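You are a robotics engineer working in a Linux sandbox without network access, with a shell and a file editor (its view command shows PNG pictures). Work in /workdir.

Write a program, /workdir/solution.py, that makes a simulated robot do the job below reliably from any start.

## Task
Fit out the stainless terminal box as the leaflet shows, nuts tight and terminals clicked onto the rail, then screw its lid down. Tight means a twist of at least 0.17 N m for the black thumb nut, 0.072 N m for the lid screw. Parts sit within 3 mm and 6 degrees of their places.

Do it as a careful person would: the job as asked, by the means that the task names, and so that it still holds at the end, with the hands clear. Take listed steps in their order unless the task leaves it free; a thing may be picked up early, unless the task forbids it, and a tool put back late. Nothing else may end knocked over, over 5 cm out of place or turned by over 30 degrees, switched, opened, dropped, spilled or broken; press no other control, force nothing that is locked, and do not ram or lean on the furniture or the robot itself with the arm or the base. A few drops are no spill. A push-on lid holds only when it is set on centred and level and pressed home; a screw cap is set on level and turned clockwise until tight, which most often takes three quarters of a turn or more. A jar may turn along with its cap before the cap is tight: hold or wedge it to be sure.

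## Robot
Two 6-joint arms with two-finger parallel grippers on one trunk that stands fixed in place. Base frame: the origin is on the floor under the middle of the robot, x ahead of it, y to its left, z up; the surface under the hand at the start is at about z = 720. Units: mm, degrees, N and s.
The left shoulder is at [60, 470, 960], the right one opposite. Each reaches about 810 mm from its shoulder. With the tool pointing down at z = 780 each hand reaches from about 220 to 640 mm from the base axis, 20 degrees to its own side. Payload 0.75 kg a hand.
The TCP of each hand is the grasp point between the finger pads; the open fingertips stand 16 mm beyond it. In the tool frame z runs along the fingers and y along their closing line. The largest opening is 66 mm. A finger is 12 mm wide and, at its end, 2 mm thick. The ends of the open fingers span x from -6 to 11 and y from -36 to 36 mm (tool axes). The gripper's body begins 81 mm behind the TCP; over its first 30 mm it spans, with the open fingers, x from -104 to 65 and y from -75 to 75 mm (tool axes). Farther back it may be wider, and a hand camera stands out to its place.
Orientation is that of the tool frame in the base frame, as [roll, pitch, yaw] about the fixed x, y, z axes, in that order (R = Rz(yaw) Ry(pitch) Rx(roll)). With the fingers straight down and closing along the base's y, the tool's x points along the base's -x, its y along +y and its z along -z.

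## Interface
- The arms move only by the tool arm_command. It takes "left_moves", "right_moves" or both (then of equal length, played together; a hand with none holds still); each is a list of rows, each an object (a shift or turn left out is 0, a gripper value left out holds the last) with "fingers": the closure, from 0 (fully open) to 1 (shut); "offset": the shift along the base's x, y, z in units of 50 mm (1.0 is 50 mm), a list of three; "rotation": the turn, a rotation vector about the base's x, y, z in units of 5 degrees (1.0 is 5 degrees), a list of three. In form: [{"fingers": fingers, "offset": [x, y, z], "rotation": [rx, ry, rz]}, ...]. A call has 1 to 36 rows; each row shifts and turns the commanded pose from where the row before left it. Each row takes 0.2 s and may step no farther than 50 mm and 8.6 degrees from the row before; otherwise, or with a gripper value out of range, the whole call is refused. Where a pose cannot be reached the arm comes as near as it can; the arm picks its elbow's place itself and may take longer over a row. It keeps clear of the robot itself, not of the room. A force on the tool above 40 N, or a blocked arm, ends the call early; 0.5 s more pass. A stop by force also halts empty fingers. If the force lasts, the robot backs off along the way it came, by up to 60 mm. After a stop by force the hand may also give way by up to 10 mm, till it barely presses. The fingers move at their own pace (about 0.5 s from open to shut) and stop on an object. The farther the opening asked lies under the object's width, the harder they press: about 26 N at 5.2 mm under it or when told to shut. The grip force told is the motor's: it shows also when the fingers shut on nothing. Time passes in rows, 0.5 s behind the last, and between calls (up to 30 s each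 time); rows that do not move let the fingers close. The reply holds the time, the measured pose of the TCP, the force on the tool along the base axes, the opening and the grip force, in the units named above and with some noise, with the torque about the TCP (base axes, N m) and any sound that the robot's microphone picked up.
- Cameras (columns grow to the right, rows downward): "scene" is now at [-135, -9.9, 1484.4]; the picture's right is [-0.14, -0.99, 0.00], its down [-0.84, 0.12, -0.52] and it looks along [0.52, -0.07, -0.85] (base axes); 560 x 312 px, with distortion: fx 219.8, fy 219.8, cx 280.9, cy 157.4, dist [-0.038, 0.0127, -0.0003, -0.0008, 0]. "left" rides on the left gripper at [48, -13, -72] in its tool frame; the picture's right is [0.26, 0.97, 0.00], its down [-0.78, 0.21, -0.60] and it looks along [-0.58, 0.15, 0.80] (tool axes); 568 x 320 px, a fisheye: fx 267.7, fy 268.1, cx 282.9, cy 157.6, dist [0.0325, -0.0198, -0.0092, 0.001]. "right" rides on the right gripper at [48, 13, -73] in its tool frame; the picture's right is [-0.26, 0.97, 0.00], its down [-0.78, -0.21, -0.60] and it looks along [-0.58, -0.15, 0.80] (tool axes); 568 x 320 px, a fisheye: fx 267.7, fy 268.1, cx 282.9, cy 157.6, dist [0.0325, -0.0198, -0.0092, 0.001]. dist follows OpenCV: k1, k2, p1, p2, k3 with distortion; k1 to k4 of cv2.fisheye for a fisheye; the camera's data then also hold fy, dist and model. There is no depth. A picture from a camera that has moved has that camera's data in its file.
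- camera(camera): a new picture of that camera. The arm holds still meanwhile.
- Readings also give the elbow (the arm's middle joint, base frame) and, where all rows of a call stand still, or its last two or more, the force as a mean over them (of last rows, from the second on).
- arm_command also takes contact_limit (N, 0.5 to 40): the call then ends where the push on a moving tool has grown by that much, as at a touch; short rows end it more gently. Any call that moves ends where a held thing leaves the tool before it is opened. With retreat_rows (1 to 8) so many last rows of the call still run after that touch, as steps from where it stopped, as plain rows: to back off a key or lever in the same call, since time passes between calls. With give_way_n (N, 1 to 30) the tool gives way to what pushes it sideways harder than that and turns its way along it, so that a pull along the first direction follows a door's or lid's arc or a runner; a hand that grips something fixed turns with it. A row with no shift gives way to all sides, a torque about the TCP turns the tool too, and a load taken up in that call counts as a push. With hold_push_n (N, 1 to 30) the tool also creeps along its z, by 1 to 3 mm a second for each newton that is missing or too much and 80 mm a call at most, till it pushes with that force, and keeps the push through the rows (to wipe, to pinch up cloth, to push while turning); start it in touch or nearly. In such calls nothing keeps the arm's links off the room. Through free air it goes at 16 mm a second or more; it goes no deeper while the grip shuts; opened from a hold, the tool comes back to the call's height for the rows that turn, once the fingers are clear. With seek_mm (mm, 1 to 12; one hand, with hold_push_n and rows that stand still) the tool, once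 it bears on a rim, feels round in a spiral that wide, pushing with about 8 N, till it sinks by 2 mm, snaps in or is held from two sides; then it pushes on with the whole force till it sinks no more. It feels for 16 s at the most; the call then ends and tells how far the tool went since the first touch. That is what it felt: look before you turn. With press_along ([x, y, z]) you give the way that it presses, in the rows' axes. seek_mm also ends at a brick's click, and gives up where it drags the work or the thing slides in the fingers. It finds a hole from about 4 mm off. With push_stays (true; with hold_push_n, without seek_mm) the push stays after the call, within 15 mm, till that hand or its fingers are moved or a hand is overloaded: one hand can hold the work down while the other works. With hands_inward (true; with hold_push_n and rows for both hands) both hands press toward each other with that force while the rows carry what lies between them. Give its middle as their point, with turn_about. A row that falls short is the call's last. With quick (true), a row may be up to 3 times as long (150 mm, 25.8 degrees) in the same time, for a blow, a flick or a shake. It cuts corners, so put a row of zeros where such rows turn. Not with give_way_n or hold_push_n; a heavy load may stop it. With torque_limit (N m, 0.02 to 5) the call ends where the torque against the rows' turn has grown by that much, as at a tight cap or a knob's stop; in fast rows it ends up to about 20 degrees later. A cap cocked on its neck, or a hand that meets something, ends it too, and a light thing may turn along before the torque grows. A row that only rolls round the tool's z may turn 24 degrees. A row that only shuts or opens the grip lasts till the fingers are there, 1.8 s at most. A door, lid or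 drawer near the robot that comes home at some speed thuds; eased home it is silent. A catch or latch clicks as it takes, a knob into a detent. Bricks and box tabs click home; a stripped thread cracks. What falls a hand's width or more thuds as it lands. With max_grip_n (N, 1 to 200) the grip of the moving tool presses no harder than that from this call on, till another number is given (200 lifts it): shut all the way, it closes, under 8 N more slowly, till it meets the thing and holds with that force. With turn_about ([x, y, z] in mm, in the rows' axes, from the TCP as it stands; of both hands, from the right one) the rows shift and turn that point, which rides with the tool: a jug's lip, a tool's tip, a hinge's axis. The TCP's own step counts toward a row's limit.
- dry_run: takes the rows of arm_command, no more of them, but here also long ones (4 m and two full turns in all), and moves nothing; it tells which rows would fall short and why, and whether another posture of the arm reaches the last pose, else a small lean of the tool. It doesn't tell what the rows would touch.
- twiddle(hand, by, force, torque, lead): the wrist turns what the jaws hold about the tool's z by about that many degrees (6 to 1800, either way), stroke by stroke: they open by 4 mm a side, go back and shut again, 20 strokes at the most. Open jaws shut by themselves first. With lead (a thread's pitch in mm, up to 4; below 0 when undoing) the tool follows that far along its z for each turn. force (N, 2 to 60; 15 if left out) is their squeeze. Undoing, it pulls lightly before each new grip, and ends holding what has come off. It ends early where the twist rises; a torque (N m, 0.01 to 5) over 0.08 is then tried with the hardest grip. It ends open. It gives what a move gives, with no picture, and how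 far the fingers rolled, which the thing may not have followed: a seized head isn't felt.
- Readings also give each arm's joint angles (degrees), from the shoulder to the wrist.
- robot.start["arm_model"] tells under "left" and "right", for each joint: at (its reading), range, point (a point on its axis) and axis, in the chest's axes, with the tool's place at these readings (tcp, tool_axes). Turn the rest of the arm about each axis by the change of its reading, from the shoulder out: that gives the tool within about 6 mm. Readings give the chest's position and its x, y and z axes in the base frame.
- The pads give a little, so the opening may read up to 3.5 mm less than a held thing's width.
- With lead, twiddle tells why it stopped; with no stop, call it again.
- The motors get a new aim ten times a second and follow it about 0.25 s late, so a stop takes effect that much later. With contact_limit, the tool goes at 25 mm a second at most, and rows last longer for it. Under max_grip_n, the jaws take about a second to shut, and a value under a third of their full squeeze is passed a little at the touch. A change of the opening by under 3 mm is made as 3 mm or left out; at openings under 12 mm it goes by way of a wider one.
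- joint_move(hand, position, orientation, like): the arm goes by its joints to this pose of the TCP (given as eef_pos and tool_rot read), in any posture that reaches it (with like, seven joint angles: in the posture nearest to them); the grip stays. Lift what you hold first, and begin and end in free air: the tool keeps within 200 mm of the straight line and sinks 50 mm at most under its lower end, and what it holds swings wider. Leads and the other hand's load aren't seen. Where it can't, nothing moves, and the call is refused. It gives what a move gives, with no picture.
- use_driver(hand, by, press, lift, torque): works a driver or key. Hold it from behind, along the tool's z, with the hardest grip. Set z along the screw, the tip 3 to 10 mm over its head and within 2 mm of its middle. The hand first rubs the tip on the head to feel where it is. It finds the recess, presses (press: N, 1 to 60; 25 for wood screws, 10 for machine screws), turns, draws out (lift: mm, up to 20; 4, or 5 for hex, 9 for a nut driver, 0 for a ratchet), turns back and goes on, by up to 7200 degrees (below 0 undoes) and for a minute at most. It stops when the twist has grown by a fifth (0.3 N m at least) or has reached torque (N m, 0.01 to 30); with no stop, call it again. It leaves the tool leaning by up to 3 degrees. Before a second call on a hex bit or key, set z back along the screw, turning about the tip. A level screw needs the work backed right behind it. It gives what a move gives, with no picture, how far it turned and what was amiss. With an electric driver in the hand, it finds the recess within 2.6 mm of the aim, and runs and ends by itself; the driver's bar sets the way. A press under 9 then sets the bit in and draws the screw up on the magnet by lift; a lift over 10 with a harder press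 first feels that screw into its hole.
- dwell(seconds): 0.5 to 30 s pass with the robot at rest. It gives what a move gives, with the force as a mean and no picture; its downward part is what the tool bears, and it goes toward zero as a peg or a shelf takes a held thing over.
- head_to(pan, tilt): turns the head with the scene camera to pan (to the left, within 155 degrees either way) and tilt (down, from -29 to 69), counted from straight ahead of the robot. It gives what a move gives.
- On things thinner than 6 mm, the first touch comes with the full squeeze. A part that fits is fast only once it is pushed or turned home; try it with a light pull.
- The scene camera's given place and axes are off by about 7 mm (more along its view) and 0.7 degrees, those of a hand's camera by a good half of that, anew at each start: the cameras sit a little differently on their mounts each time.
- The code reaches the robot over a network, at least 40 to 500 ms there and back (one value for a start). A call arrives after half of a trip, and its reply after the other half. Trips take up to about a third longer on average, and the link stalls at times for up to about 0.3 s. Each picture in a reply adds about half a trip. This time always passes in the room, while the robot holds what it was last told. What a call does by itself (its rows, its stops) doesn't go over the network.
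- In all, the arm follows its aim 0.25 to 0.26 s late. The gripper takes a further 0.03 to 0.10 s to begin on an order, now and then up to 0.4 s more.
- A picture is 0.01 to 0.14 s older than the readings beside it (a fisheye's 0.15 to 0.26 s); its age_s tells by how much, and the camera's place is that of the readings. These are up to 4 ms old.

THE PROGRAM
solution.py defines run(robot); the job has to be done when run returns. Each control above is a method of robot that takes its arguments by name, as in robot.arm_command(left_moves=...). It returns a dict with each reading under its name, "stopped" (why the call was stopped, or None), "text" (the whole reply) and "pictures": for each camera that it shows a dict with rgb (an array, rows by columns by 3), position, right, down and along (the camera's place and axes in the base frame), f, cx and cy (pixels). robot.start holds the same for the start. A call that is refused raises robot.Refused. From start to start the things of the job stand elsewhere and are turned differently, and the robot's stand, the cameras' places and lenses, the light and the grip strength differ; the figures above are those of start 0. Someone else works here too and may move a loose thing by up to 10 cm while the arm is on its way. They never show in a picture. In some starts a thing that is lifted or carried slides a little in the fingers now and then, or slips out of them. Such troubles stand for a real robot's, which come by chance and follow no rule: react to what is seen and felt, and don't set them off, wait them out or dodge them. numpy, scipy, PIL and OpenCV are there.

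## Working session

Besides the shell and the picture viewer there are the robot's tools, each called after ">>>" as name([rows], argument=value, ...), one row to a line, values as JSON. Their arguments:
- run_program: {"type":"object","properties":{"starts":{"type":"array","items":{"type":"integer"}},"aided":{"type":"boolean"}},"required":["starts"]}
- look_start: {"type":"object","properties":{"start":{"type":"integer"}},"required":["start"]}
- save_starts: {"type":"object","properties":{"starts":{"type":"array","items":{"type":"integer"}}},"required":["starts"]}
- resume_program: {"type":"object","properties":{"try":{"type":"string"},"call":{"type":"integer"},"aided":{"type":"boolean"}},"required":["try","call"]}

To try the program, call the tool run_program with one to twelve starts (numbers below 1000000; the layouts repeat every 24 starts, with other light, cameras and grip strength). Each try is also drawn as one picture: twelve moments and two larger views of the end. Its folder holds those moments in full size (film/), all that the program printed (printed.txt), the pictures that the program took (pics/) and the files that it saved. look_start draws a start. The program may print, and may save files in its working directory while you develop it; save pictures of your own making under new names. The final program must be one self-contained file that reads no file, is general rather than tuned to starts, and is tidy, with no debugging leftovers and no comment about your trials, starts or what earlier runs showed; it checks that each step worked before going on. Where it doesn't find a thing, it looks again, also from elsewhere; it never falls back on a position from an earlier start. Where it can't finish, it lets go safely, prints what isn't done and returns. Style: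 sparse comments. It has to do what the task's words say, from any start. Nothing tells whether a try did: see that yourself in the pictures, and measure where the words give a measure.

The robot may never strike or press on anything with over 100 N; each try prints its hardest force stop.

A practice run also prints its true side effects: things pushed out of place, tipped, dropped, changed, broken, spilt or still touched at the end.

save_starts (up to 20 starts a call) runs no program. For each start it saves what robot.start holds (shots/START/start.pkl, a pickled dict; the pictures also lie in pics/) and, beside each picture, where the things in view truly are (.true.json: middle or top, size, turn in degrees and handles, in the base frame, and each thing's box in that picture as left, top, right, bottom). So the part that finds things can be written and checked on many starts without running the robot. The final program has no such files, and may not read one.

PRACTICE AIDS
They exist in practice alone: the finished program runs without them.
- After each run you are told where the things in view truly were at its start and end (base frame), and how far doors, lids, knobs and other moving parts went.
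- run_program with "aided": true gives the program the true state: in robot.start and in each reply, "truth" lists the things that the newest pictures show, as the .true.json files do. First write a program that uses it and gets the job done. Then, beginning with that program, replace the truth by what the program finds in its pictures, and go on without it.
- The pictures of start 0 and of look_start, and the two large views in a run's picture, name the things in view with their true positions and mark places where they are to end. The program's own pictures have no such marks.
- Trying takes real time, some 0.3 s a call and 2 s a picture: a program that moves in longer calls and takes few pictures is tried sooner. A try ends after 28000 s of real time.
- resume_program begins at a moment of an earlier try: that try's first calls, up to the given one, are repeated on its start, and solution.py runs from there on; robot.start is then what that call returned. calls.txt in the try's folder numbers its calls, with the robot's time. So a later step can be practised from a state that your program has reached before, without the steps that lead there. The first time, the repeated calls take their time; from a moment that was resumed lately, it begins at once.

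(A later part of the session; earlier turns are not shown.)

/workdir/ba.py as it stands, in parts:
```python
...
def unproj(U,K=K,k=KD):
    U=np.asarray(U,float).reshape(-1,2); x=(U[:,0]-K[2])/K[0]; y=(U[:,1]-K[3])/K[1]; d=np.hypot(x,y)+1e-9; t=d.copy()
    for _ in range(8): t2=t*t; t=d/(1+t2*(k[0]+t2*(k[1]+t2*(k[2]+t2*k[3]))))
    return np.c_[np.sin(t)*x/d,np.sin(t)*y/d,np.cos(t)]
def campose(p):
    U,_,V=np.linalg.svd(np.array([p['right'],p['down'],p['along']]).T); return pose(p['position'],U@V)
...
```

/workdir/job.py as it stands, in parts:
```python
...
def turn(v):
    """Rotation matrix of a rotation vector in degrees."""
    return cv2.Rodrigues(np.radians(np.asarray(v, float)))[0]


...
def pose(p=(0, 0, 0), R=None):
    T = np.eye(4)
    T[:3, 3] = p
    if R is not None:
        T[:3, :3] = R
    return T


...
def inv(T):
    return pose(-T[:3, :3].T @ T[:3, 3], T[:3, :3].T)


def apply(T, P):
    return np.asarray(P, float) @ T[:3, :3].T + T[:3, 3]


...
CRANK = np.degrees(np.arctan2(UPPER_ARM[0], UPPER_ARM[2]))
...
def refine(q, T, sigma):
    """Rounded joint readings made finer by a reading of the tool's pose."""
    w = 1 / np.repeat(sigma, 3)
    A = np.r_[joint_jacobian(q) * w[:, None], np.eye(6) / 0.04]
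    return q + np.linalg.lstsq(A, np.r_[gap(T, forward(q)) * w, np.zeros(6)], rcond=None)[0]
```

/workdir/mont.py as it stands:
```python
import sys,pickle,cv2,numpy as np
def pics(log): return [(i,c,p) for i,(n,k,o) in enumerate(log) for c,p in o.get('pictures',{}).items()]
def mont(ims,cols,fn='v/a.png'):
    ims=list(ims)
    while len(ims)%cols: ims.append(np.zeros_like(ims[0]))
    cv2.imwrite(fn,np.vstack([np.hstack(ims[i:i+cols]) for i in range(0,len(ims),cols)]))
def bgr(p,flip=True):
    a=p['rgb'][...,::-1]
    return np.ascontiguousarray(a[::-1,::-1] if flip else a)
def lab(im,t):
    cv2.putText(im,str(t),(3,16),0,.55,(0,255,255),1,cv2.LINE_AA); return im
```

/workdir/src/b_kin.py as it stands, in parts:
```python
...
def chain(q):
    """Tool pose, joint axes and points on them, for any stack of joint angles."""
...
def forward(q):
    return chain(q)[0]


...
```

```bash
cd /workdir; ls runs/009_*; free -m; nproc; cat > r1.py <<'E'
from job import *
import pickle
np.set_printoptions(precision=2,suppress=True,linewidth=200)
SH={'left':np.array([60,470,960.]),'right':np.array([60,-470,960.])}
SG={'left':np.array([-1,1,1,-1,1,-1.]),'right':np.ones(6)}
def meas(o,h):
    T=pose(o[h+'_eef_pos']-SH[h],Rotation.from_euler('xyz',o[h+'_tool_rot'],degrees=True).as_matrix())
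    return refine(np.array(o[h+'_joint angles'])[[0,1,3,4,5,6]]*SG[h],T,(.04,.03))
if __name__=='__main__':
  for s,h in((3,'left'),(9,'right')):
    rec=pickle.load(open(f'runs/009_start{s}/rec.pkl','rb'))
    k=[i for i,r in enumerate(rec) if r[2].get('stopped')][0]
    for t,a,o in rec[k-5:k+2]: print(t,a[h].round(),meas(o,h)-a[h],o[h+'_ft_force'],o[h+'_eef_pos'],(o['stopped'] or '')[:50])
  for s in (0,6):
    rec=pickle.load(open(f'runs/009_start{s}/rec.pkl','rb'))
    print([r[2]['text'].split('\n')[-1][:150] for r in rec[1:] if 'reach' in r[2]['text']][:5])
    for h in SH:
        D=np.array([(meas(o,h)[2]-CRANK,np.linalg.norm(o[h+'_ft_force'])) for t,a,o in rec if t in('small','big')]); D=D[D[:,0].argsort()]; print(D[:36].round().astype(int).tolist())
E
python3 r1.py; python3 - <<E
import pickle
d=pickle.load(open('/workdir/shots/8/start.pkl','rb')); print(d['text'])
E
```

```text
runs/009_start0:
calls.txt
film
film.png
pics
printed.txt
rec.pkl
solution.py

runs/009_start1:
pics
printed.txt
solution.py

runs/009_start10:
pics
printed.txt
solution.py

runs/009_start11:
pics
printed.txt
solution.py

runs/009_start2:
pics
printed.txt
solution.py

runs/009_start3:
calls.txt
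film
film.png
pics
printed.txt
rec.pkl
solution.py

runs/009_start4:
pics
printed.txt
solution.py

runs/009_start5:
pics
printed.txt
solution.py

runs/009_start6:
calls.txt
film
film.png
pics
printed.txt
rec.pkl
solution.py

runs/009_start7:
pics
printed.txt
solution.py

runs/009_start8:
film
film.png
pics
printed.txt
solution.py

runs/009_start9:
calls.txt
film
film.png
pics
printed.txt
rec.pkl
solution.py
               total        used        free      shared  buff/cache   available
Mem:            3984         285        3737          13         173        3699
Swap:              0           0           0
2
wait [ 45.  -9.  39.  35.  46. -91.] [ -1.88  18.35 -32.66  -5.5   21.64  14.95] [5.4, 7.8, 29.8] [258.4, 784.4, 1566.5] 
small [ 48. -12.  41.  34.  45. -89.] [ -2.47  20.13 -34.85  -4.97  21.78  11.79] [5.5, 8.3, 27.1] [241.3, 782.1, 1577.8] 
small [ 50. -14.  39.  33.  44. -86.] [ -1.05  19.01 -34.09  -6.54  20.78  11.79] [3.6, 5.4, 25.7] [206.8, 758.9, 1605.0] 
small [ 48. -15.  38.  34.  45. -88.] [ -1.25  18.1  -33.52  -6.16  19.86  12.8 ] [2.3, 4.1, 23.9] [188.6, 732.2, 1620.2] 
wait [ 48. -15.  38.  34.  45. -88.] [ -1.22  18.09 -33.51  -6.25  19.9   12.8 ] [1.9, 5.3, 23.3] [188.7, 732.2, 1620.1] 
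big [ 38.  13.  29. -17.  74.  22.] [  4.68   2.91 -17.65  23.13   4.52 -49.75] [0.6, 0.8, 1.5] [387.7, 803.2, 1446.8] stopped in row 15 (left hand): the arm was blocked
wait [ 38.  13.  29. -17.  74.  22.] [  4.74   3.09 -17.78  23.14   4.08 -49.88] [1.0, 0.4, -0.2] [388.4, 804.5, 1447.7] 
view [-35. -25. 105.   0.  85.   0.] [ 0.3   0.88  0.12 -0.12  0.25 -0.13] [1.3, -1.4, 1.0] [286.3, -627.2, 1111.0] 
time: 0.0
left_eef_pos: [286.6, -23.8, 945.1]
left_tool_rot: [178.7, -0.6, 179.6]
left_ft_force: [-0.4, -0.5, -0.2]
left_torque: [-0.01, -0.02, -0.01]
left_gripper_width: 65.9
left_grip_force: 0.1
left_joint angles: [65.3, 43.0, 0.0, 45.8, 0.0, 92.6, 64.9]
left_elbow: [164.0, 243.9, 1138.8]
right_eef_pos: [389.2, -375.7, 995.9]
right_tool_rot: [-179.7, -1.1, -179.9]
right_ft_force: [0.5, -0.4, 0.6]
right_torque: [0.02, -0.02, -0.02]
right_gripper_width: 65.9
right_grip_force: 0.1
right_joint angles: [16.0, -1.1, 0.0, 103.7, 0.0, 78.5, 15.8]
right_elbow: [112.0, -455.0, 1261.1]
chest position: [-0.1, -0.0, 960.0]
chest axes: [[1.0, 0.0, 0.0], [0.0, 1.0, 0.0], [0.0, 0.0, 1.0]]
head pan, tilt: [-7.2, 48.8]Traceback (most recent call last):
  File "/workdir/r1.py", line 13, in <module>
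    for t,a,o in rec[k-5:k+2]: print(t,a[h].round(),meas(o,h)-a[h],o[h+'_ft_force'],o[h+'_eef_pos'],(o['stopped'] or '')[:50])
                                                    ~~~~^^^^^
  File "/workdir/r1.py", line 7, in meas
    T=pose(o[h+'_eef_pos']-SH[h],Rotation.from_euler('xyz',o[h+'_tool_rot'],degrees=True).as_matrix())
           ~^^^^^^^^^^^^^^
KeyError: 'right_eef_pos'
```

```bash
cd /workdir; for s in 1 2 4 7; do ls -l --time-style=full-iso runs/009_start$s runs/009_start$s/pics | awk '{print $7,$9}' | sed -n '2,4p;$p'; cat runs/009_start$s/printed.txt | tail -3; done; ps aux | grep -c python
python3 - <<'E'
import sys; sys.path.insert(0,'/workdir')
from r1 import *
# replay the sampler alone
def Q(h,p,yaw=0,pitch=0,roll=0): return 0
for n in range(12):
    rng=np.random.default_rng(n); aim={h:np.array([s*35,-25,105,0,85,0.]) for h,s in zip(SH,(1,-1))}; stuck=None
    for i in range(14):
        g={}
        for h,s in zip(SH,(1,-1)):
            for k in range(300):
                q=np.array([s*rng.uniform(10,50),rng.uniform(-20,66),rng.uniform(20,110) if i%2 else rng.uniform(17,40),rng.uniform(-80,80),rng.uniform(15,118),rng.uniform(-120,120)])
                if forward(np.linspace(aim[h],q,20))[:,2,3].min()+960>970: break
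            else: stuck=i
            g[h]=q
        if stuck is not None: break
        aim=g
        for j in range(3): aim={h:aim[h]+rng.choice([-1,1],6)*rng.uniform(1.5,3,6)*[1,1,.7,.5,.5,1] for h in SH}
    print(n,stuck,end='; ')
E
```

```text
 
09:49:44.029120008 pics
09:48:04.173276019 printed.txt
00:00:00.000000000 041_left.png
 
09:49:52.302554062 pics
09:48:10.410704708 printed.txt
00:00:00.000000000 042_left.png
 
09:48:59.216933388 pics
09:47:08.182970063 printed.txt
00:00:00.000000000 042_left.png
 
09:48:56.746082628 pics
09:47:07.287787300 printed.txt
00:00:00.000000000 041_left.png
2
0 None; 1 6; 2 6; 3 None; 4 2; 5 12; 6 None; 7 3; 8 None; 9 None; 10 12; 11 3; 
```

```bash
cd /workdir; cat > r2.py <<'E'
from r1 import *
def feats(q):
    T,A,P=chain(q)
    ms=[(1,.8,P[1]*.3+P[2]*.7),(2,.74,P[2]*.45+P[3]*.55),(4,.3,apply(T,[0,0,-150])),(5,.6,apply(T,[-24,0,-100]))]
    return np.array([sum(m*9.81*A[j]@np.cross(c-P[j],-EZ)/1000 for k,m,c in ms if k>=j) for j in range(6)])
for s in (0,6,3,9):
    rec=[r for r in pickle.load(open(f'runs/009_start{s}/rec.pkl','rb'))[1:] if r[0] not in('pic','head')]
    for h in SH:
        D=[];W=[];FE=[]
        for (t0,a0,o0),(t,a,o) in zip(rec,rec[1:]):
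            if o['stopped']: break
            q=meas(o,h); d=a[h]-a0[h]
            if abs(q-a[h]).max()>8: break
            FE.append((q[2]-CRANK,np.linalg.norm(o[h+'_ft_force'])))
            if t=='wait': W.append((t0=='big',q-meas(o0,h)))
            elif abs(d).max()>0 and t!='big': D.append((a[h]-q,np.sign(d)*(abs(d)>[1,2,1.2,.6,.6,.9]),feats(q),q))
        if len(D)<25: continue
        E,Sg,G,q=map(np.array,zip(*D)); print(s,h,len(D))
        out=[]
        for j in range(6):
            k=Sg[:,j]!=0; A=np.c_[np.ones(len(E)),Sg[:,j],G[:,j]][k]; x=np.linalg.lstsq(A,E[k,j],rcond=None)[0]; out.append(np.r_[x,(E[k,j]-A@x).std(),G[:,j].mean()])
        print(np.array(out).T)
        print(' wait after big',np.array([w for b,w in W if b]).std(0),'after small',np.array([w for b,w in W if not b]).std(0))
        FE=np.array(sorted(FE)); print(FE[:14].round().astype(int).tolist())
E
python3 r2.py
```

```text
0 left 49
[[-0.05  0.16 -1.3   0.03  0.07 -0.16]
 [ 0.26  0.62  0.19  0.07  0.11  0.24]
 [ 0.   -0.14  0.11 -0.5  -0.22 -1.61]
 [ 0.19  0.35  0.6   0.35  0.24  0.36]
 [ 0.    6.55  3.57  0.02  0.25  0.06]]
 wait after big [0.07 0.08 0.17 0.18 0.21 0.11] after small [0.04 0.07 0.08 0.03 0.04 0.05]
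[[8, 2], [8, 2], [10, 2], [10, 3], [10, 5], [11, 6], [11, 7], [11, 7], [11, 10], [11, 3], [12, 5], [12, 9], [12, 12], [12, 7]]
0 right 51
[[ 0.01  0.27  0.33 -0.01  0.06 -0.02]
 [ 0.16  0.71  0.37  0.18  0.11  0.3 ]
 [ 0.   -0.18 -0.25 -0.67 -0.37  0.33]
 [ 0.14  0.32  0.55  0.19  0.25  0.33]
 [ 0.    6.94  3.66  0.01  0.31 -0.03]]
 wait after big [0.02 0.07 0.16 0.14 0.09 0.13] after small [0.04 0.12 0.22 0.18 0.09 0.16]
[[10, 10], [11, 3], [11, 9], [11, 10], [12, 5], [12, 3], [13, 12], [13, 3], [14, 2], [14, 2], [15, 4], [15, 4], [16, 6], [17, 10]]
6 left 49
[[-0.04 -0.28  0.34  0.04  0.11 -0.04]
 [ 0.19  0.61  0.44  0.11  0.16  0.21]
 [ 0.   -0.11 -0.23 -0.81 -0.78 -1.45]
 [ 0.3   0.46  0.98  0.46  0.47  0.54]
 [ 0.    4.92  3.05  0.02  0.39  0.01]]
 wait after big [0.04 0.1  0.13 0.19 0.06 0.14] after small [0.03 0.05 0.07 0.06 0.05 0.09]
[[11, 6], [11, 7], [11, 2], [11, 1], [11, 0], [12, 5], [12, 3], [12, 2], [12, 1], [12, 2], [13, 8], [13, 8], [13, 4], [13, 3]]
6 right 51
[[ 0.01 -0.23  1.16 -0.17 -0.08  0.25]
 [ 0.17  0.44  0.32  0.08  0.12  0.26]
 [ 0.   -0.14 -0.41 -0.4  -0.44 -3.31]
 [ 0.35  0.57  0.63  0.63  0.32  0.6 ]
 [ 0.    5.56  3.16  0.18  0.37 -0.  ]]
 wait after big [0.1  0.23 0.46 0.17 0.17 0.07] after small [0.08 0.08 0.19 0.21 0.07 0.15]
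[[5, 6], [5, 4], [6, 5], [6, 2], [9, 1], [9, 3], [9, 5], [9, 6], [11, 2], [12, 6], [12, 10], [12, 7], [13, 2], [13, 2]]
3 right 27
[[ 0.04  0.27  0.26  0.    0.13 -0.09]
 [ 0.15  0.71  0.55 -0.04  0.2   0.38]
 [ 0.   -0.13 -0.39 -0.67 -0.02 -1.44]
 [ 0.25  0.47  0.82  0.49  0.33  0.51]
 [ 0.    6.92  3.43  0.12  0.24 -0.04]]
 wait after big [0.08 0.13 0.26 0.14 0.04 0.07] after small [0.04 0.16 0.28 0.06 0.05 0.18]
[[8, 1], [8, 1], [8, 2], [10, 2], [10, 3], [10, 2], [10, 1], [11, 4], [11, 4], [11, 3], [11, 2], [11, 2], [15, 10], [15, 11]]
```

```bash
cd /workdir; ls runs/009_start1/pics | tr '\n' ' '; cat runs/009_start1/pics/0[1-9]*right.json | head -c 700; python3 - <<'E'
from mont import *
import glob
ims=[]
for s in (0,1,2,3,4,5,6,7,9,10,11):
    f=sorted(glob.glob(f'runs/009_start{s}/pics/*scene.png'))[-1]; ims.append(lab(cv2.imread(f),s))
mont(ims[:6],3)
E
```

```text
000_left.json 000_left.png 000_right.json 000_right.png 000_scene.json 000_scene.png 006_scene.json 006_scene.png 008_right.json 008_right.png 011_right.json 011_right.png 013_right.json 013_right.png 016_right.json 016_right.png 018_right.json 018_right.png 020_right.json 020_right.png 023_right.json 023_right.png 025_right.json 025_right.png 029_left.json 029_left.png 032_left.json 032_left.png 034_left.json 034_left.png 037_left.json 037_left.png 039_left.json 039_left.png 041_left.json 041_left.png {"position": [388.2, -185.6, 1063.8], "right": [-0.6989, 0.7152, 0.0024], "down": [0.5891, 0.5739, 0.5688], "along": [0.4054, 0.399, -0.8224], "f": 267.7, "cx": 282.9, "cy": 157.6, "fy": 268.1, "dist": [0.0325, -0.0198, -0.0092, 0.001], "model": "fisheye", "age_s": 0.241}{"position": [274.0, -286.5, 1081.1], "right": [0.235, 0.9687, -0.0802], "down": [0.9125, -0.1914, 0.3614], "along": [0.3348, -0.1582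, -0.9289], "f": 267.7, "cx": 282.9, "cy": 157.6, "fy": 268.1, "dist": [0.0325, -0.0198, -0.0092, 0.001], "model": "fisheye", "age_s": 0.227}{"position": [272.6, -507.2, 1082.8], "right": [0.2446, 0.9672, -0.069], "down": [0.91, -0.2044, 0.3606], "along": [0.3347, -0.1509, -0.9301], "f": 267.7,
```

View /workdir/v/a.png

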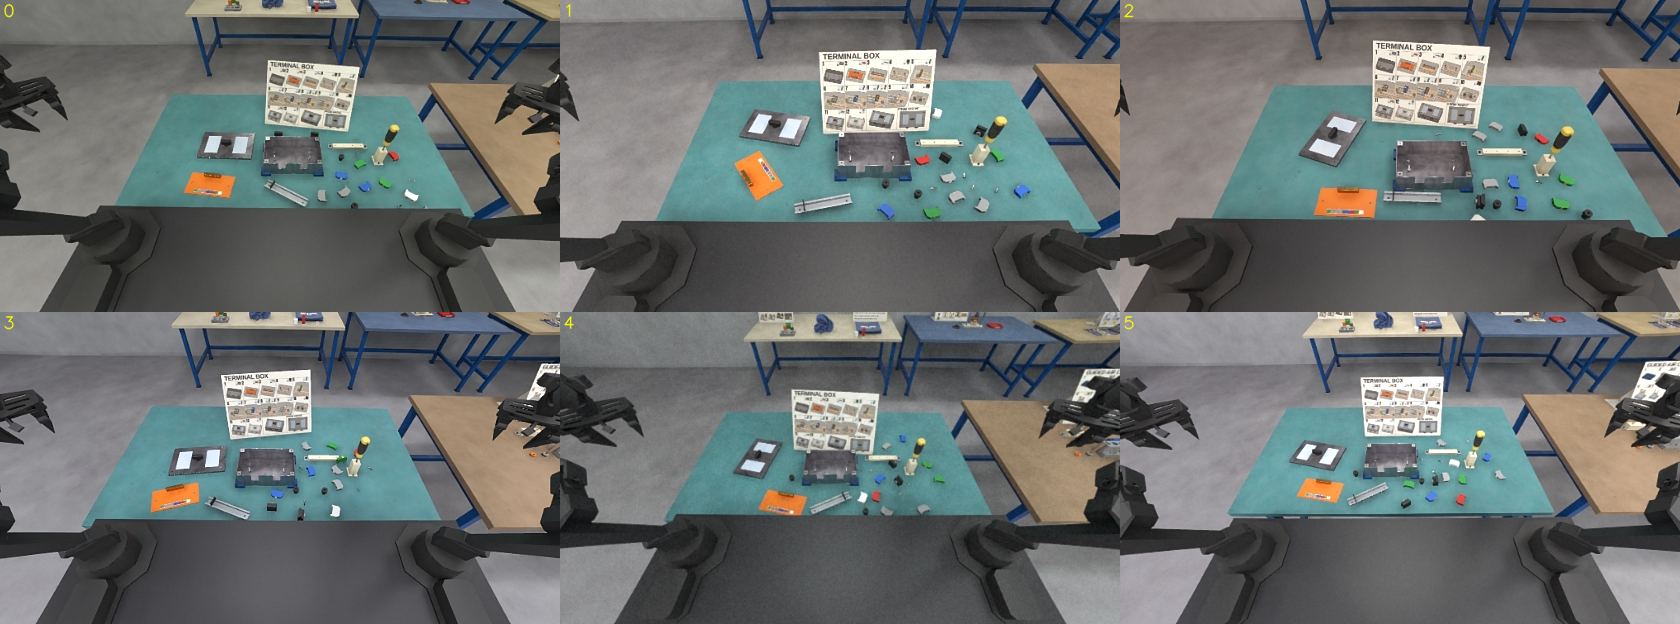

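```bash
cd /workdir; cat > r3.py <<'E'
from r1 import *
from scipy.optimize import least_squares
def feats(q):
    T,A,P=chain(q)
    ms=[(1,.8,P[1]*.3+P[2]*.7),(2,.74,P[2]*.45+P[3]*.55),(4,.3,apply(T,[0,0,-150])),(5,.6,apply(T,[-24,0,-100]))]
    return np.array([sum(m*9.81*A[j]@np.cross(c-P[j],-EZ)/1000 for k,m,c in ms if k>=j) for j in range(6)])
for s in (0,6):
    rec=[r for r in pickle.load(open(f'runs/009_start{s}/rec.pkl','rb'))[1:] if r[0] not in('pic','head')]
    for h in SH:
        print(s,h)
        for (t0,a0,o0),(t,a,o) in list(zip(rec,rec[1:]))[:44 if (s,h)==(0,'right') else 0]:
            q=meas(o,h); d=a[h]-a0[h]
            print(t[:2],''.join('+-0'[0 if v>0 else 1 if v<0 else 2] for v in d),q.round().astype(int),a[h]-q,round(o['time']-o0['time'],1))
E
python3 r3.py
```

```text
0 left
0 right
vi ++-+++ [40 28 62  7 98 41] [ 0.17 -0.36 -1.03 -0.03  0.11  0.33] 5.0
vi +-+--- [ 41  27  65   0  90 -18] [ 0.28 -1.93  0.   -0.07 -0.12 -0.25] 2.7
vi --++++ [ 31  -2 105   7  90  29] [-0.3  -1.28  0.02  0.2   0.17  0.59] 2.7
vi --+-+- [ -9 -10 114  -2  92  -9] [-0.27 -0.78 -0.27 -0.21  0.21 -0.36] 2.1
vi ++-+++ [ 16  29  62   3 101  16] [ 0.18 -0.32 -1.25 -0.04  0.24  0.38] 2.2
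vi --+--- [-6 23 72  0 87 -6] [ 0.1  -1.76 -0.13 -0.21 -0.05 -0.06] 1.9
vi ++---+ [37 35 51 -2 80  7] [-0.05 -0.14 -1.81 -0.17  0.25  0.3 ] 2.8
vi +-+++- [ 60  34  54   0 103   0] [ 0.09 -1.72 -0.4  -0.01  0.31 -0.02] 2.3
pa --++-+ [-35 -24 105   0  85   0] [-0.42 -1.12  0.2   0.05 -0.28 -0.11] 4.1
vi 000000 [-35 -24 105   0  85   0] [-0.43 -0.86 -0.18  0.05 -0.08 -0.12] 4.0
vi 000000 [-35 -24 105   0  85   0] [-0.42 -0.83 -0.23  0.04 -0.06 -0.18] 2.7
vi 000000 [-35 -24 105   0  85   0] [-0.41 -0.8  -0.29  0.05 -0.04 -0.17] 2.7
vi 000000 [-35 -24 105   0  85   0] [-0.41 -0.77 -0.34  0.05 -0.01 -0.17] 2.1
vi 000000 [-35 -24 105   0  85   0] [-0.39 -0.77 -0.36  0.05 -0.01 -0.16] 1.9
vi 000000 [-35 -24 105   0  85   0] [-0.38 -0.74 -0.4   0.06  0.01 -0.15] 2.1
pa 000000 [-35 -24 105   0  85   0] [-0.37 -0.72 -0.42  0.06  0.02 -0.15] 3.8
bi ++-++- [ -35   43   31   69   99 -120] [ 0.28 -0.33 -1.59  0.85  0.2   0.47] 5.4
wa 000000 [ -35   43   31   69   99 -120] [ 0.28 -0.35 -1.62  0.82  0.19  0.43] 0.8
sm ---+++ [ -36   43   27   70  101 -116] [-0.24 -2.03  0.11  0.68 -0.29 -0.42] 0.8
sm +-++-- [ -34   40   30   72  100 -119] [ 0.04 -1.66 -0.64  0.8  -0.14 -0.22] 0.8
sm +++-+- [ -32   41   30   71  100 -122] [ 0.11 -0.36 -0.45  0.36  0.01 -0.28] 0.8
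wa 000000 [ -32   41   31   71  100 -122] [ 0.08 -0.49 -0.52  0.42 -0.1  -0.22] 0.8
bi --+--+ [-45   0  32 -33  75  13] [-0.1  -0.83 -0.4  -0.76 -0.09  0.47] 9.0
wa 000000 [-45   0  32 -33  75  13] [-0.08 -0.82 -0.41 -0.76 -0.1   0.47] 0.8
sm -+-++- [-47   2  31 -33  76  11] [-0.34  0.09 -0.91  0.    0.1  -0.7 ] 0.7
sm ------ [-50   1  28 -33  76   7] [-0.27 -1.46  0.49 -0.22 -0.68  0.04] 1.3
sm ++++++ [-48   1  30 -32  77   9] [ 0.43 -0.3  -0.07 -0.32 -0.14  0.27] 1.0
wa 000000 [-47   1  30 -32  77   9] [ 0.41 -0.3  -0.25 -0.37 -0.13  0.27] 0.7
bi -+--+- [-49  31  25 -49  84 -73] [-0.27 -0.32 -0.64 -0.59  0.02 -0.59] 9.7
wa 000000 [-49  31  25 -49  84 -73] [-0.27 -0.35 -0.63 -0.55  0.01 -0.55] 0.7
sm ++---- [-46  34  22 -51  84 -75] [ 0.09 -1.31  0.63 -0.73 -0.96  0.3 ] 1.1
sm --++++ [-48  32  24 -50  84 -72] [-0.24 -1.76 -0.49 -0.06  0.01  0.19] 0.8
sm ++--+- [-45  35  23 -50  86 -74] [ 0.2  -1.48 -0.56 -0.54 -0.16  0.05] 1.2
wa 000000 [-45  35  23 -51  85 -73] [ 0.2  -1.36 -1.16 -0.45 -0.09 -0.16] 0.8
bi +-++-+ [-44  18 108  75  67  60] [ 0.38 -1.76 -0.02  0.44  0.09  0.51] 7.9
wa 000000 [-44  18 108  76  67  60] [ 0.38 -1.74 -0.1   0.25  0.1   0.49] 0.7
sm +----- [-42  16 108  74  65  58] [ 0.17 -1.45 -1.19  0.    0.16 -0.35] 0.8
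sm --+--- [-44  14 109  73  64  56] [-0.23 -1.59 -0.14  0.15  0.07  0.05] 1.0
sm ++--+- [-42  14 108  73  65  54] [ 0.34 -0.36 -1.04  0.19 -0.03 -0.47] 0.7
wa 000000 [-42  14 108  72  65  54] [ 0.34 -0.57 -0.88  0.28 -0.15 -0.29] 0.8
bi ++---- [-39  36  33 -68  41  19] [ 0.32 -0.43 -1.45 -0.03 -0.42 -0.68] 7.3
wa 000000 [-39  36  32 -68  41  19] [ 0.29 -0.45 -1.41  0.02 -0.45 -0.7 ] 0.8
sm -+---- [-41  38  31 -69  40  17] [-0.   -0.14 -1.87 -0.47 -0.17 -0.21] 0.7
sm -+---- [-44  40  30 -70  38  16] [-0.14 -0.21 -1.99  0.16 -0.3  -1.24] 0.8
6 left
6 right
```

```bash
cd /workdir; cat > r3.py <<'E'
from r1 import *
from scipy.optimize import least_squares
def feats(q):
    T,A,P=chain(q)
    ms=[(1,.8,P[1]*.3+P[2]*.7),(2,.74,P[2]*.45+P[3]*.55),(4,.3,apply(T,[0,0,-150])),(5,.6,apply(T,[-24,0,-100]))]
    return np.array([sum(m*9.81*A[j]@np.cross(c-P[j],-EZ)/1000 for k,m,c in ms if k>=j) for j in range(6)])
for s in (0,6,9):
    rec=[r for r in pickle.load(open(f'runs/009_start{s}/rec.pkl','rb'))[1:] if r[0] not in('pic','head')]
    for h in SH:
        D=[]
        for (t0,a0,o0),(t,a,o) in zip(rec,rec[1:]):
            q=meas(o,h); d=q-meas(o0,h)
            if o['stopped'] or abs(q-a[h]).max()>8: break
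            if t!='wait' and abs(d).min()>.25: D.append((forward(a[h]),q,np.sign(d),feats(q),t))
        if len(D)<20: continue
        def res(x): return np.array([gap(T,forward(q+x[:6]*sg+x[6:12]*g+x[12:18])) for T,q,sg,g,t in D])
        x=least_squares(lambda x:np.r_[(res(x)/[1,1,1,.6,.6,.6]).ravel(),x/np.repeat([1,1,.2],6)],np.zeros(18),loss='soft_l1').x
        r=res(x); print(s,h,len(D),'res',1.48*np.median(abs(r),0)); print(x.reshape(3,6))
        if s==0 and h=='right':
            for d,e in list(zip(D,r))[:26]: print(d[4],e)
E
python3 r3.py
```

```text
0 left 53 res [1.08 1.17 1.43 0.21 0.22 0.14]
[[ 0.21  0.58  0.38  0.21  0.03  0.35]
 [-0.   -0.14 -0.12 -0.7  -0.43  0.14]
 [-0.03  0.02 -0.08 -0.08  0.01 -0.16]]
0 right 57 res [1.48 1.15 1.6  0.21 0.24 0.18]
[[ 0.17  0.61  0.39  0.08  0.14  0.36]
 [-0.   -0.14 -0.13 -0.89 -0.46 -0.02]
 [-0.   -0.08 -0.    0.01 -0.03  0.01]]
view [ 0.78  0.22 -1.46 -0.14  0.01  0.04]
view [-1.12  0.05  0.23 -0.1   0.06  0.01]
view [-0.15 -0.53 -0.8  -0.09  0.23 -0.36]
view [ 0.84 -1.07 -0.98 -0.07  0.34 -0.06]
view [ 1.12 -0.05 -0.65 -0.14  0.01  0.  ]
view [-0.34  1.67  0.02 -0.13  0.18 -0.01]
view [ 2.38 -1.22 -1.08 -0.23  0.17 -0.18]
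view [ 1.03 -0.11  0.06 -0.13 -0.1  -0.4 ]
small [ 1.01 -1.27 -3.25  0.13 -0.08 -0.06]
small [-0.15 -1.13  0.77 -0.06 -0.19 -0.02]
small [ 1.   -1.4  -1.73 -0.13  0.08 -0.15]
big [-0.16 -1.5  -1.08  0.2   0.16 -0.5 ]
small [-0.47 -0.94 -1.35  0.27  0.38 -0.08]
small [-1.07  2.66  2.34 -0.3  -0.05  0.06]
big [-0.32 -1.67 -3.97  0.46  0.66 -0.16]
small [-1.16 -0.55 -0.46 -0.17  0.13 -0.17]
small [-2.51  2.69  6.47 -0.58 -0.64 -0.17]
big [ 0.36  2.03  1.15  0.03 -0.02  0.29]
small [-0.37 -0.22  0.3   0.16  0.2  -0.02]
small [ 1.19  0.03  0.37 -0.48 -0.1   0.11]
big [ 2.67  0.82 -0.42  0.   -0.02  0.34]
small [ 2.19  0.01 -0.49 -0.16 -0.28  0.  ]
small [ 1.58 -0.51 -0.14 -0.11  0.22  0.12]
small [ 2.47  1.28  1.22 -0.04 -0.25 -0.09]
big [ 1.5   2.41 -1.29  0.31 -0.17 -0.07]
small [ 1.    0.8  -0.24  0.24  0.26 -0.25]
6 left 57 res [1.72 1.31 1.77 0.19 0.25 0.17]
[[ 0.18  0.35  0.32  0.13  0.09  0.25]
 [ 0.   -0.12 -0.12 -0.82 -0.4  -0.33]
 [-0.08 -0.   -0.08  0.13  0.03 -0.07]]
6 right 54 res [1.11 1.12 1.79 0.18 0.3  0.17]
[[ 0.12  0.49  0.38  0.03  0.08  0.27]
 [ 0.   -0.15 -0.25 -0.58 -0.34  0.04]
 [-0.02  0.06  0.39 -0.03  0.02  0.02]]
```

```bash
cd /workdir; cat > data.py <<'E'
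from job import *
import json,glob
np.set_printoptions(precision=2,suppress=True,linewidth=200)
def load(f):
    p=json.load(open(f[:-4]+'.json')); p={k:np.array(v) if isinstance(v,list) else v for k,v in p.items()}; p['rgb']=np.ascontiguousarray(cv2.imread(f)[...,::-1]); return p
def shots(s,c,run='009'): return [load(f) for f in sorted(glob.glob(f'/workdir/runs/{run}_start{s}/pics/*{c}.png'))]
def truth(s):
    out=[]
    for f in glob.glob(f'/workdir/shots/{s%24}/pics/*.true.json'):
        for t in json.load(open(f))['things']:
            if not any(u['centre']==t['centre'] for u in out): out.append(t)
    return out
E
python3 - <<'E'
from data import *
from scipy.optimize import least_squares
import ba
def pr(p,W):
    Q=apply(inv(ba.campose(p)),W); x=Q[...,:2]/Q[...,2:]; r2=(x*x).sum(-1,keepdims=True); k=p['dist']; return x*(1+k[0]*r2+k[1]*r2*r2)*p['f']+[p['cx'],p['cy']]
for s,U,e in ((0,[(268,60),(361,69),(350,131),(265,122)],(280,207)),(2,[(253,41),(370,46),(359,128),(253,122)],(280,219)),(3,[(221,62),(310,58),(311,119),(230,127)],(280,208)),(5,[(241,65),(323,65),(321,124),(245,125)],(280,207))):
    p=shots(s,'scene')[-1]
    def W(x): return apply(pose((x[0],x[1],720),turn((0,0,x[2]))@turn((0,x[3],0))),[(0,x[4],x[5]),(0,-x[4],x[5]),(0,-x[4],0),(0,x[4],0)])
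    r=least_squares(lambda x:(pr(p,W(x))-U).ravel(),[700,0,0,20,200,300]); print(s,r.x,abs(r.fun).max(),p['position'])
    print([least_squares(lambda x:(pr(p,np.array([[x[0],x[1],z]]))[0]-e),[200,0]).x.round() for z in (720,800,833)])
import pickle
views,O,S=pickle.load(open('ba2.pkl','rb'))
# platform edge in the hand pictures 19, 62, 118 (flipped montage coordinates)
for i,pts in ((19,[(100,8),(200,3)]),(62,[(130,95),(250,72),(350,66)]),(118,[(260,28),(330,50),(380,72)])):
    v=[v for v in views if v['id'][0]==i][0]; C=v['C']
    for u in pts:
        r=C[:3,:3]@ba.unproj([567-u[0],319-u[1]])[0]; print(i,C[:3,3].round(),[(C[:3,3]+r*(x-C[0,3])/r[0]).round() for x in (120,160)])
E
```

```text
0 [ 677.79 -127.66   -8.77   32.33  214.49  291.  ] 0.6531505575382539 [-126.8    0.1 1493.1]
[array([239.,   4.]), array([201.,   4.]), array([186.,   3.])]
2 [642.32 -98.99  -4.21  32.11 215.93 308.25] 0.234722331627637 [-127.     0.1 1492.9]
[array([231.,   3.]), array([194.,   3.]), array([179.,   3.])]
3 [703.02  52.32   6.92  32.07 210.75 301.61] 0.7625984349250814 [-126.9    0.1 1493. ]
[array([231.,   4.]), array([194.,   4.]), array([178.,   4.])]
5 [709.69  -9.71   1.17  35.35 210.77 305.76] 0.3903911638366111 [-126.8    0.1 1493.1]
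[array([222.,   4.]), array([186.,   4.]), array([171.,   4.])]
19 [ 444. -225.  831.] [array([ 120., -855.,  822.]), array([ 160., -778.,  823.])]
19 [ 444. -225.  831.] [array([ 120., -529.,  795.]), array([ 160., -491.,  799.])]
62 [366. -93. 863.] [array([120., -51., 781.]), array([160., -58., 795.])]
62 [366. -93. 863.] [array([120.,  89., 751.]), array([160.,  59., 769.])]
62 [366. -93. 863.] [array([120., 312., 694.]), array([160., 246., 722.])]
118 [419. 366. 890.] [array([120., -56., 771.]), array([160.,   1., 787.])]
118 [419. 366. 890.] [array([120., 119., 775.]), array([160., 152., 790.])]
118 [419. 366. 890.] [array([120., 207., 773.]), array([160., 228., 789.])]
```

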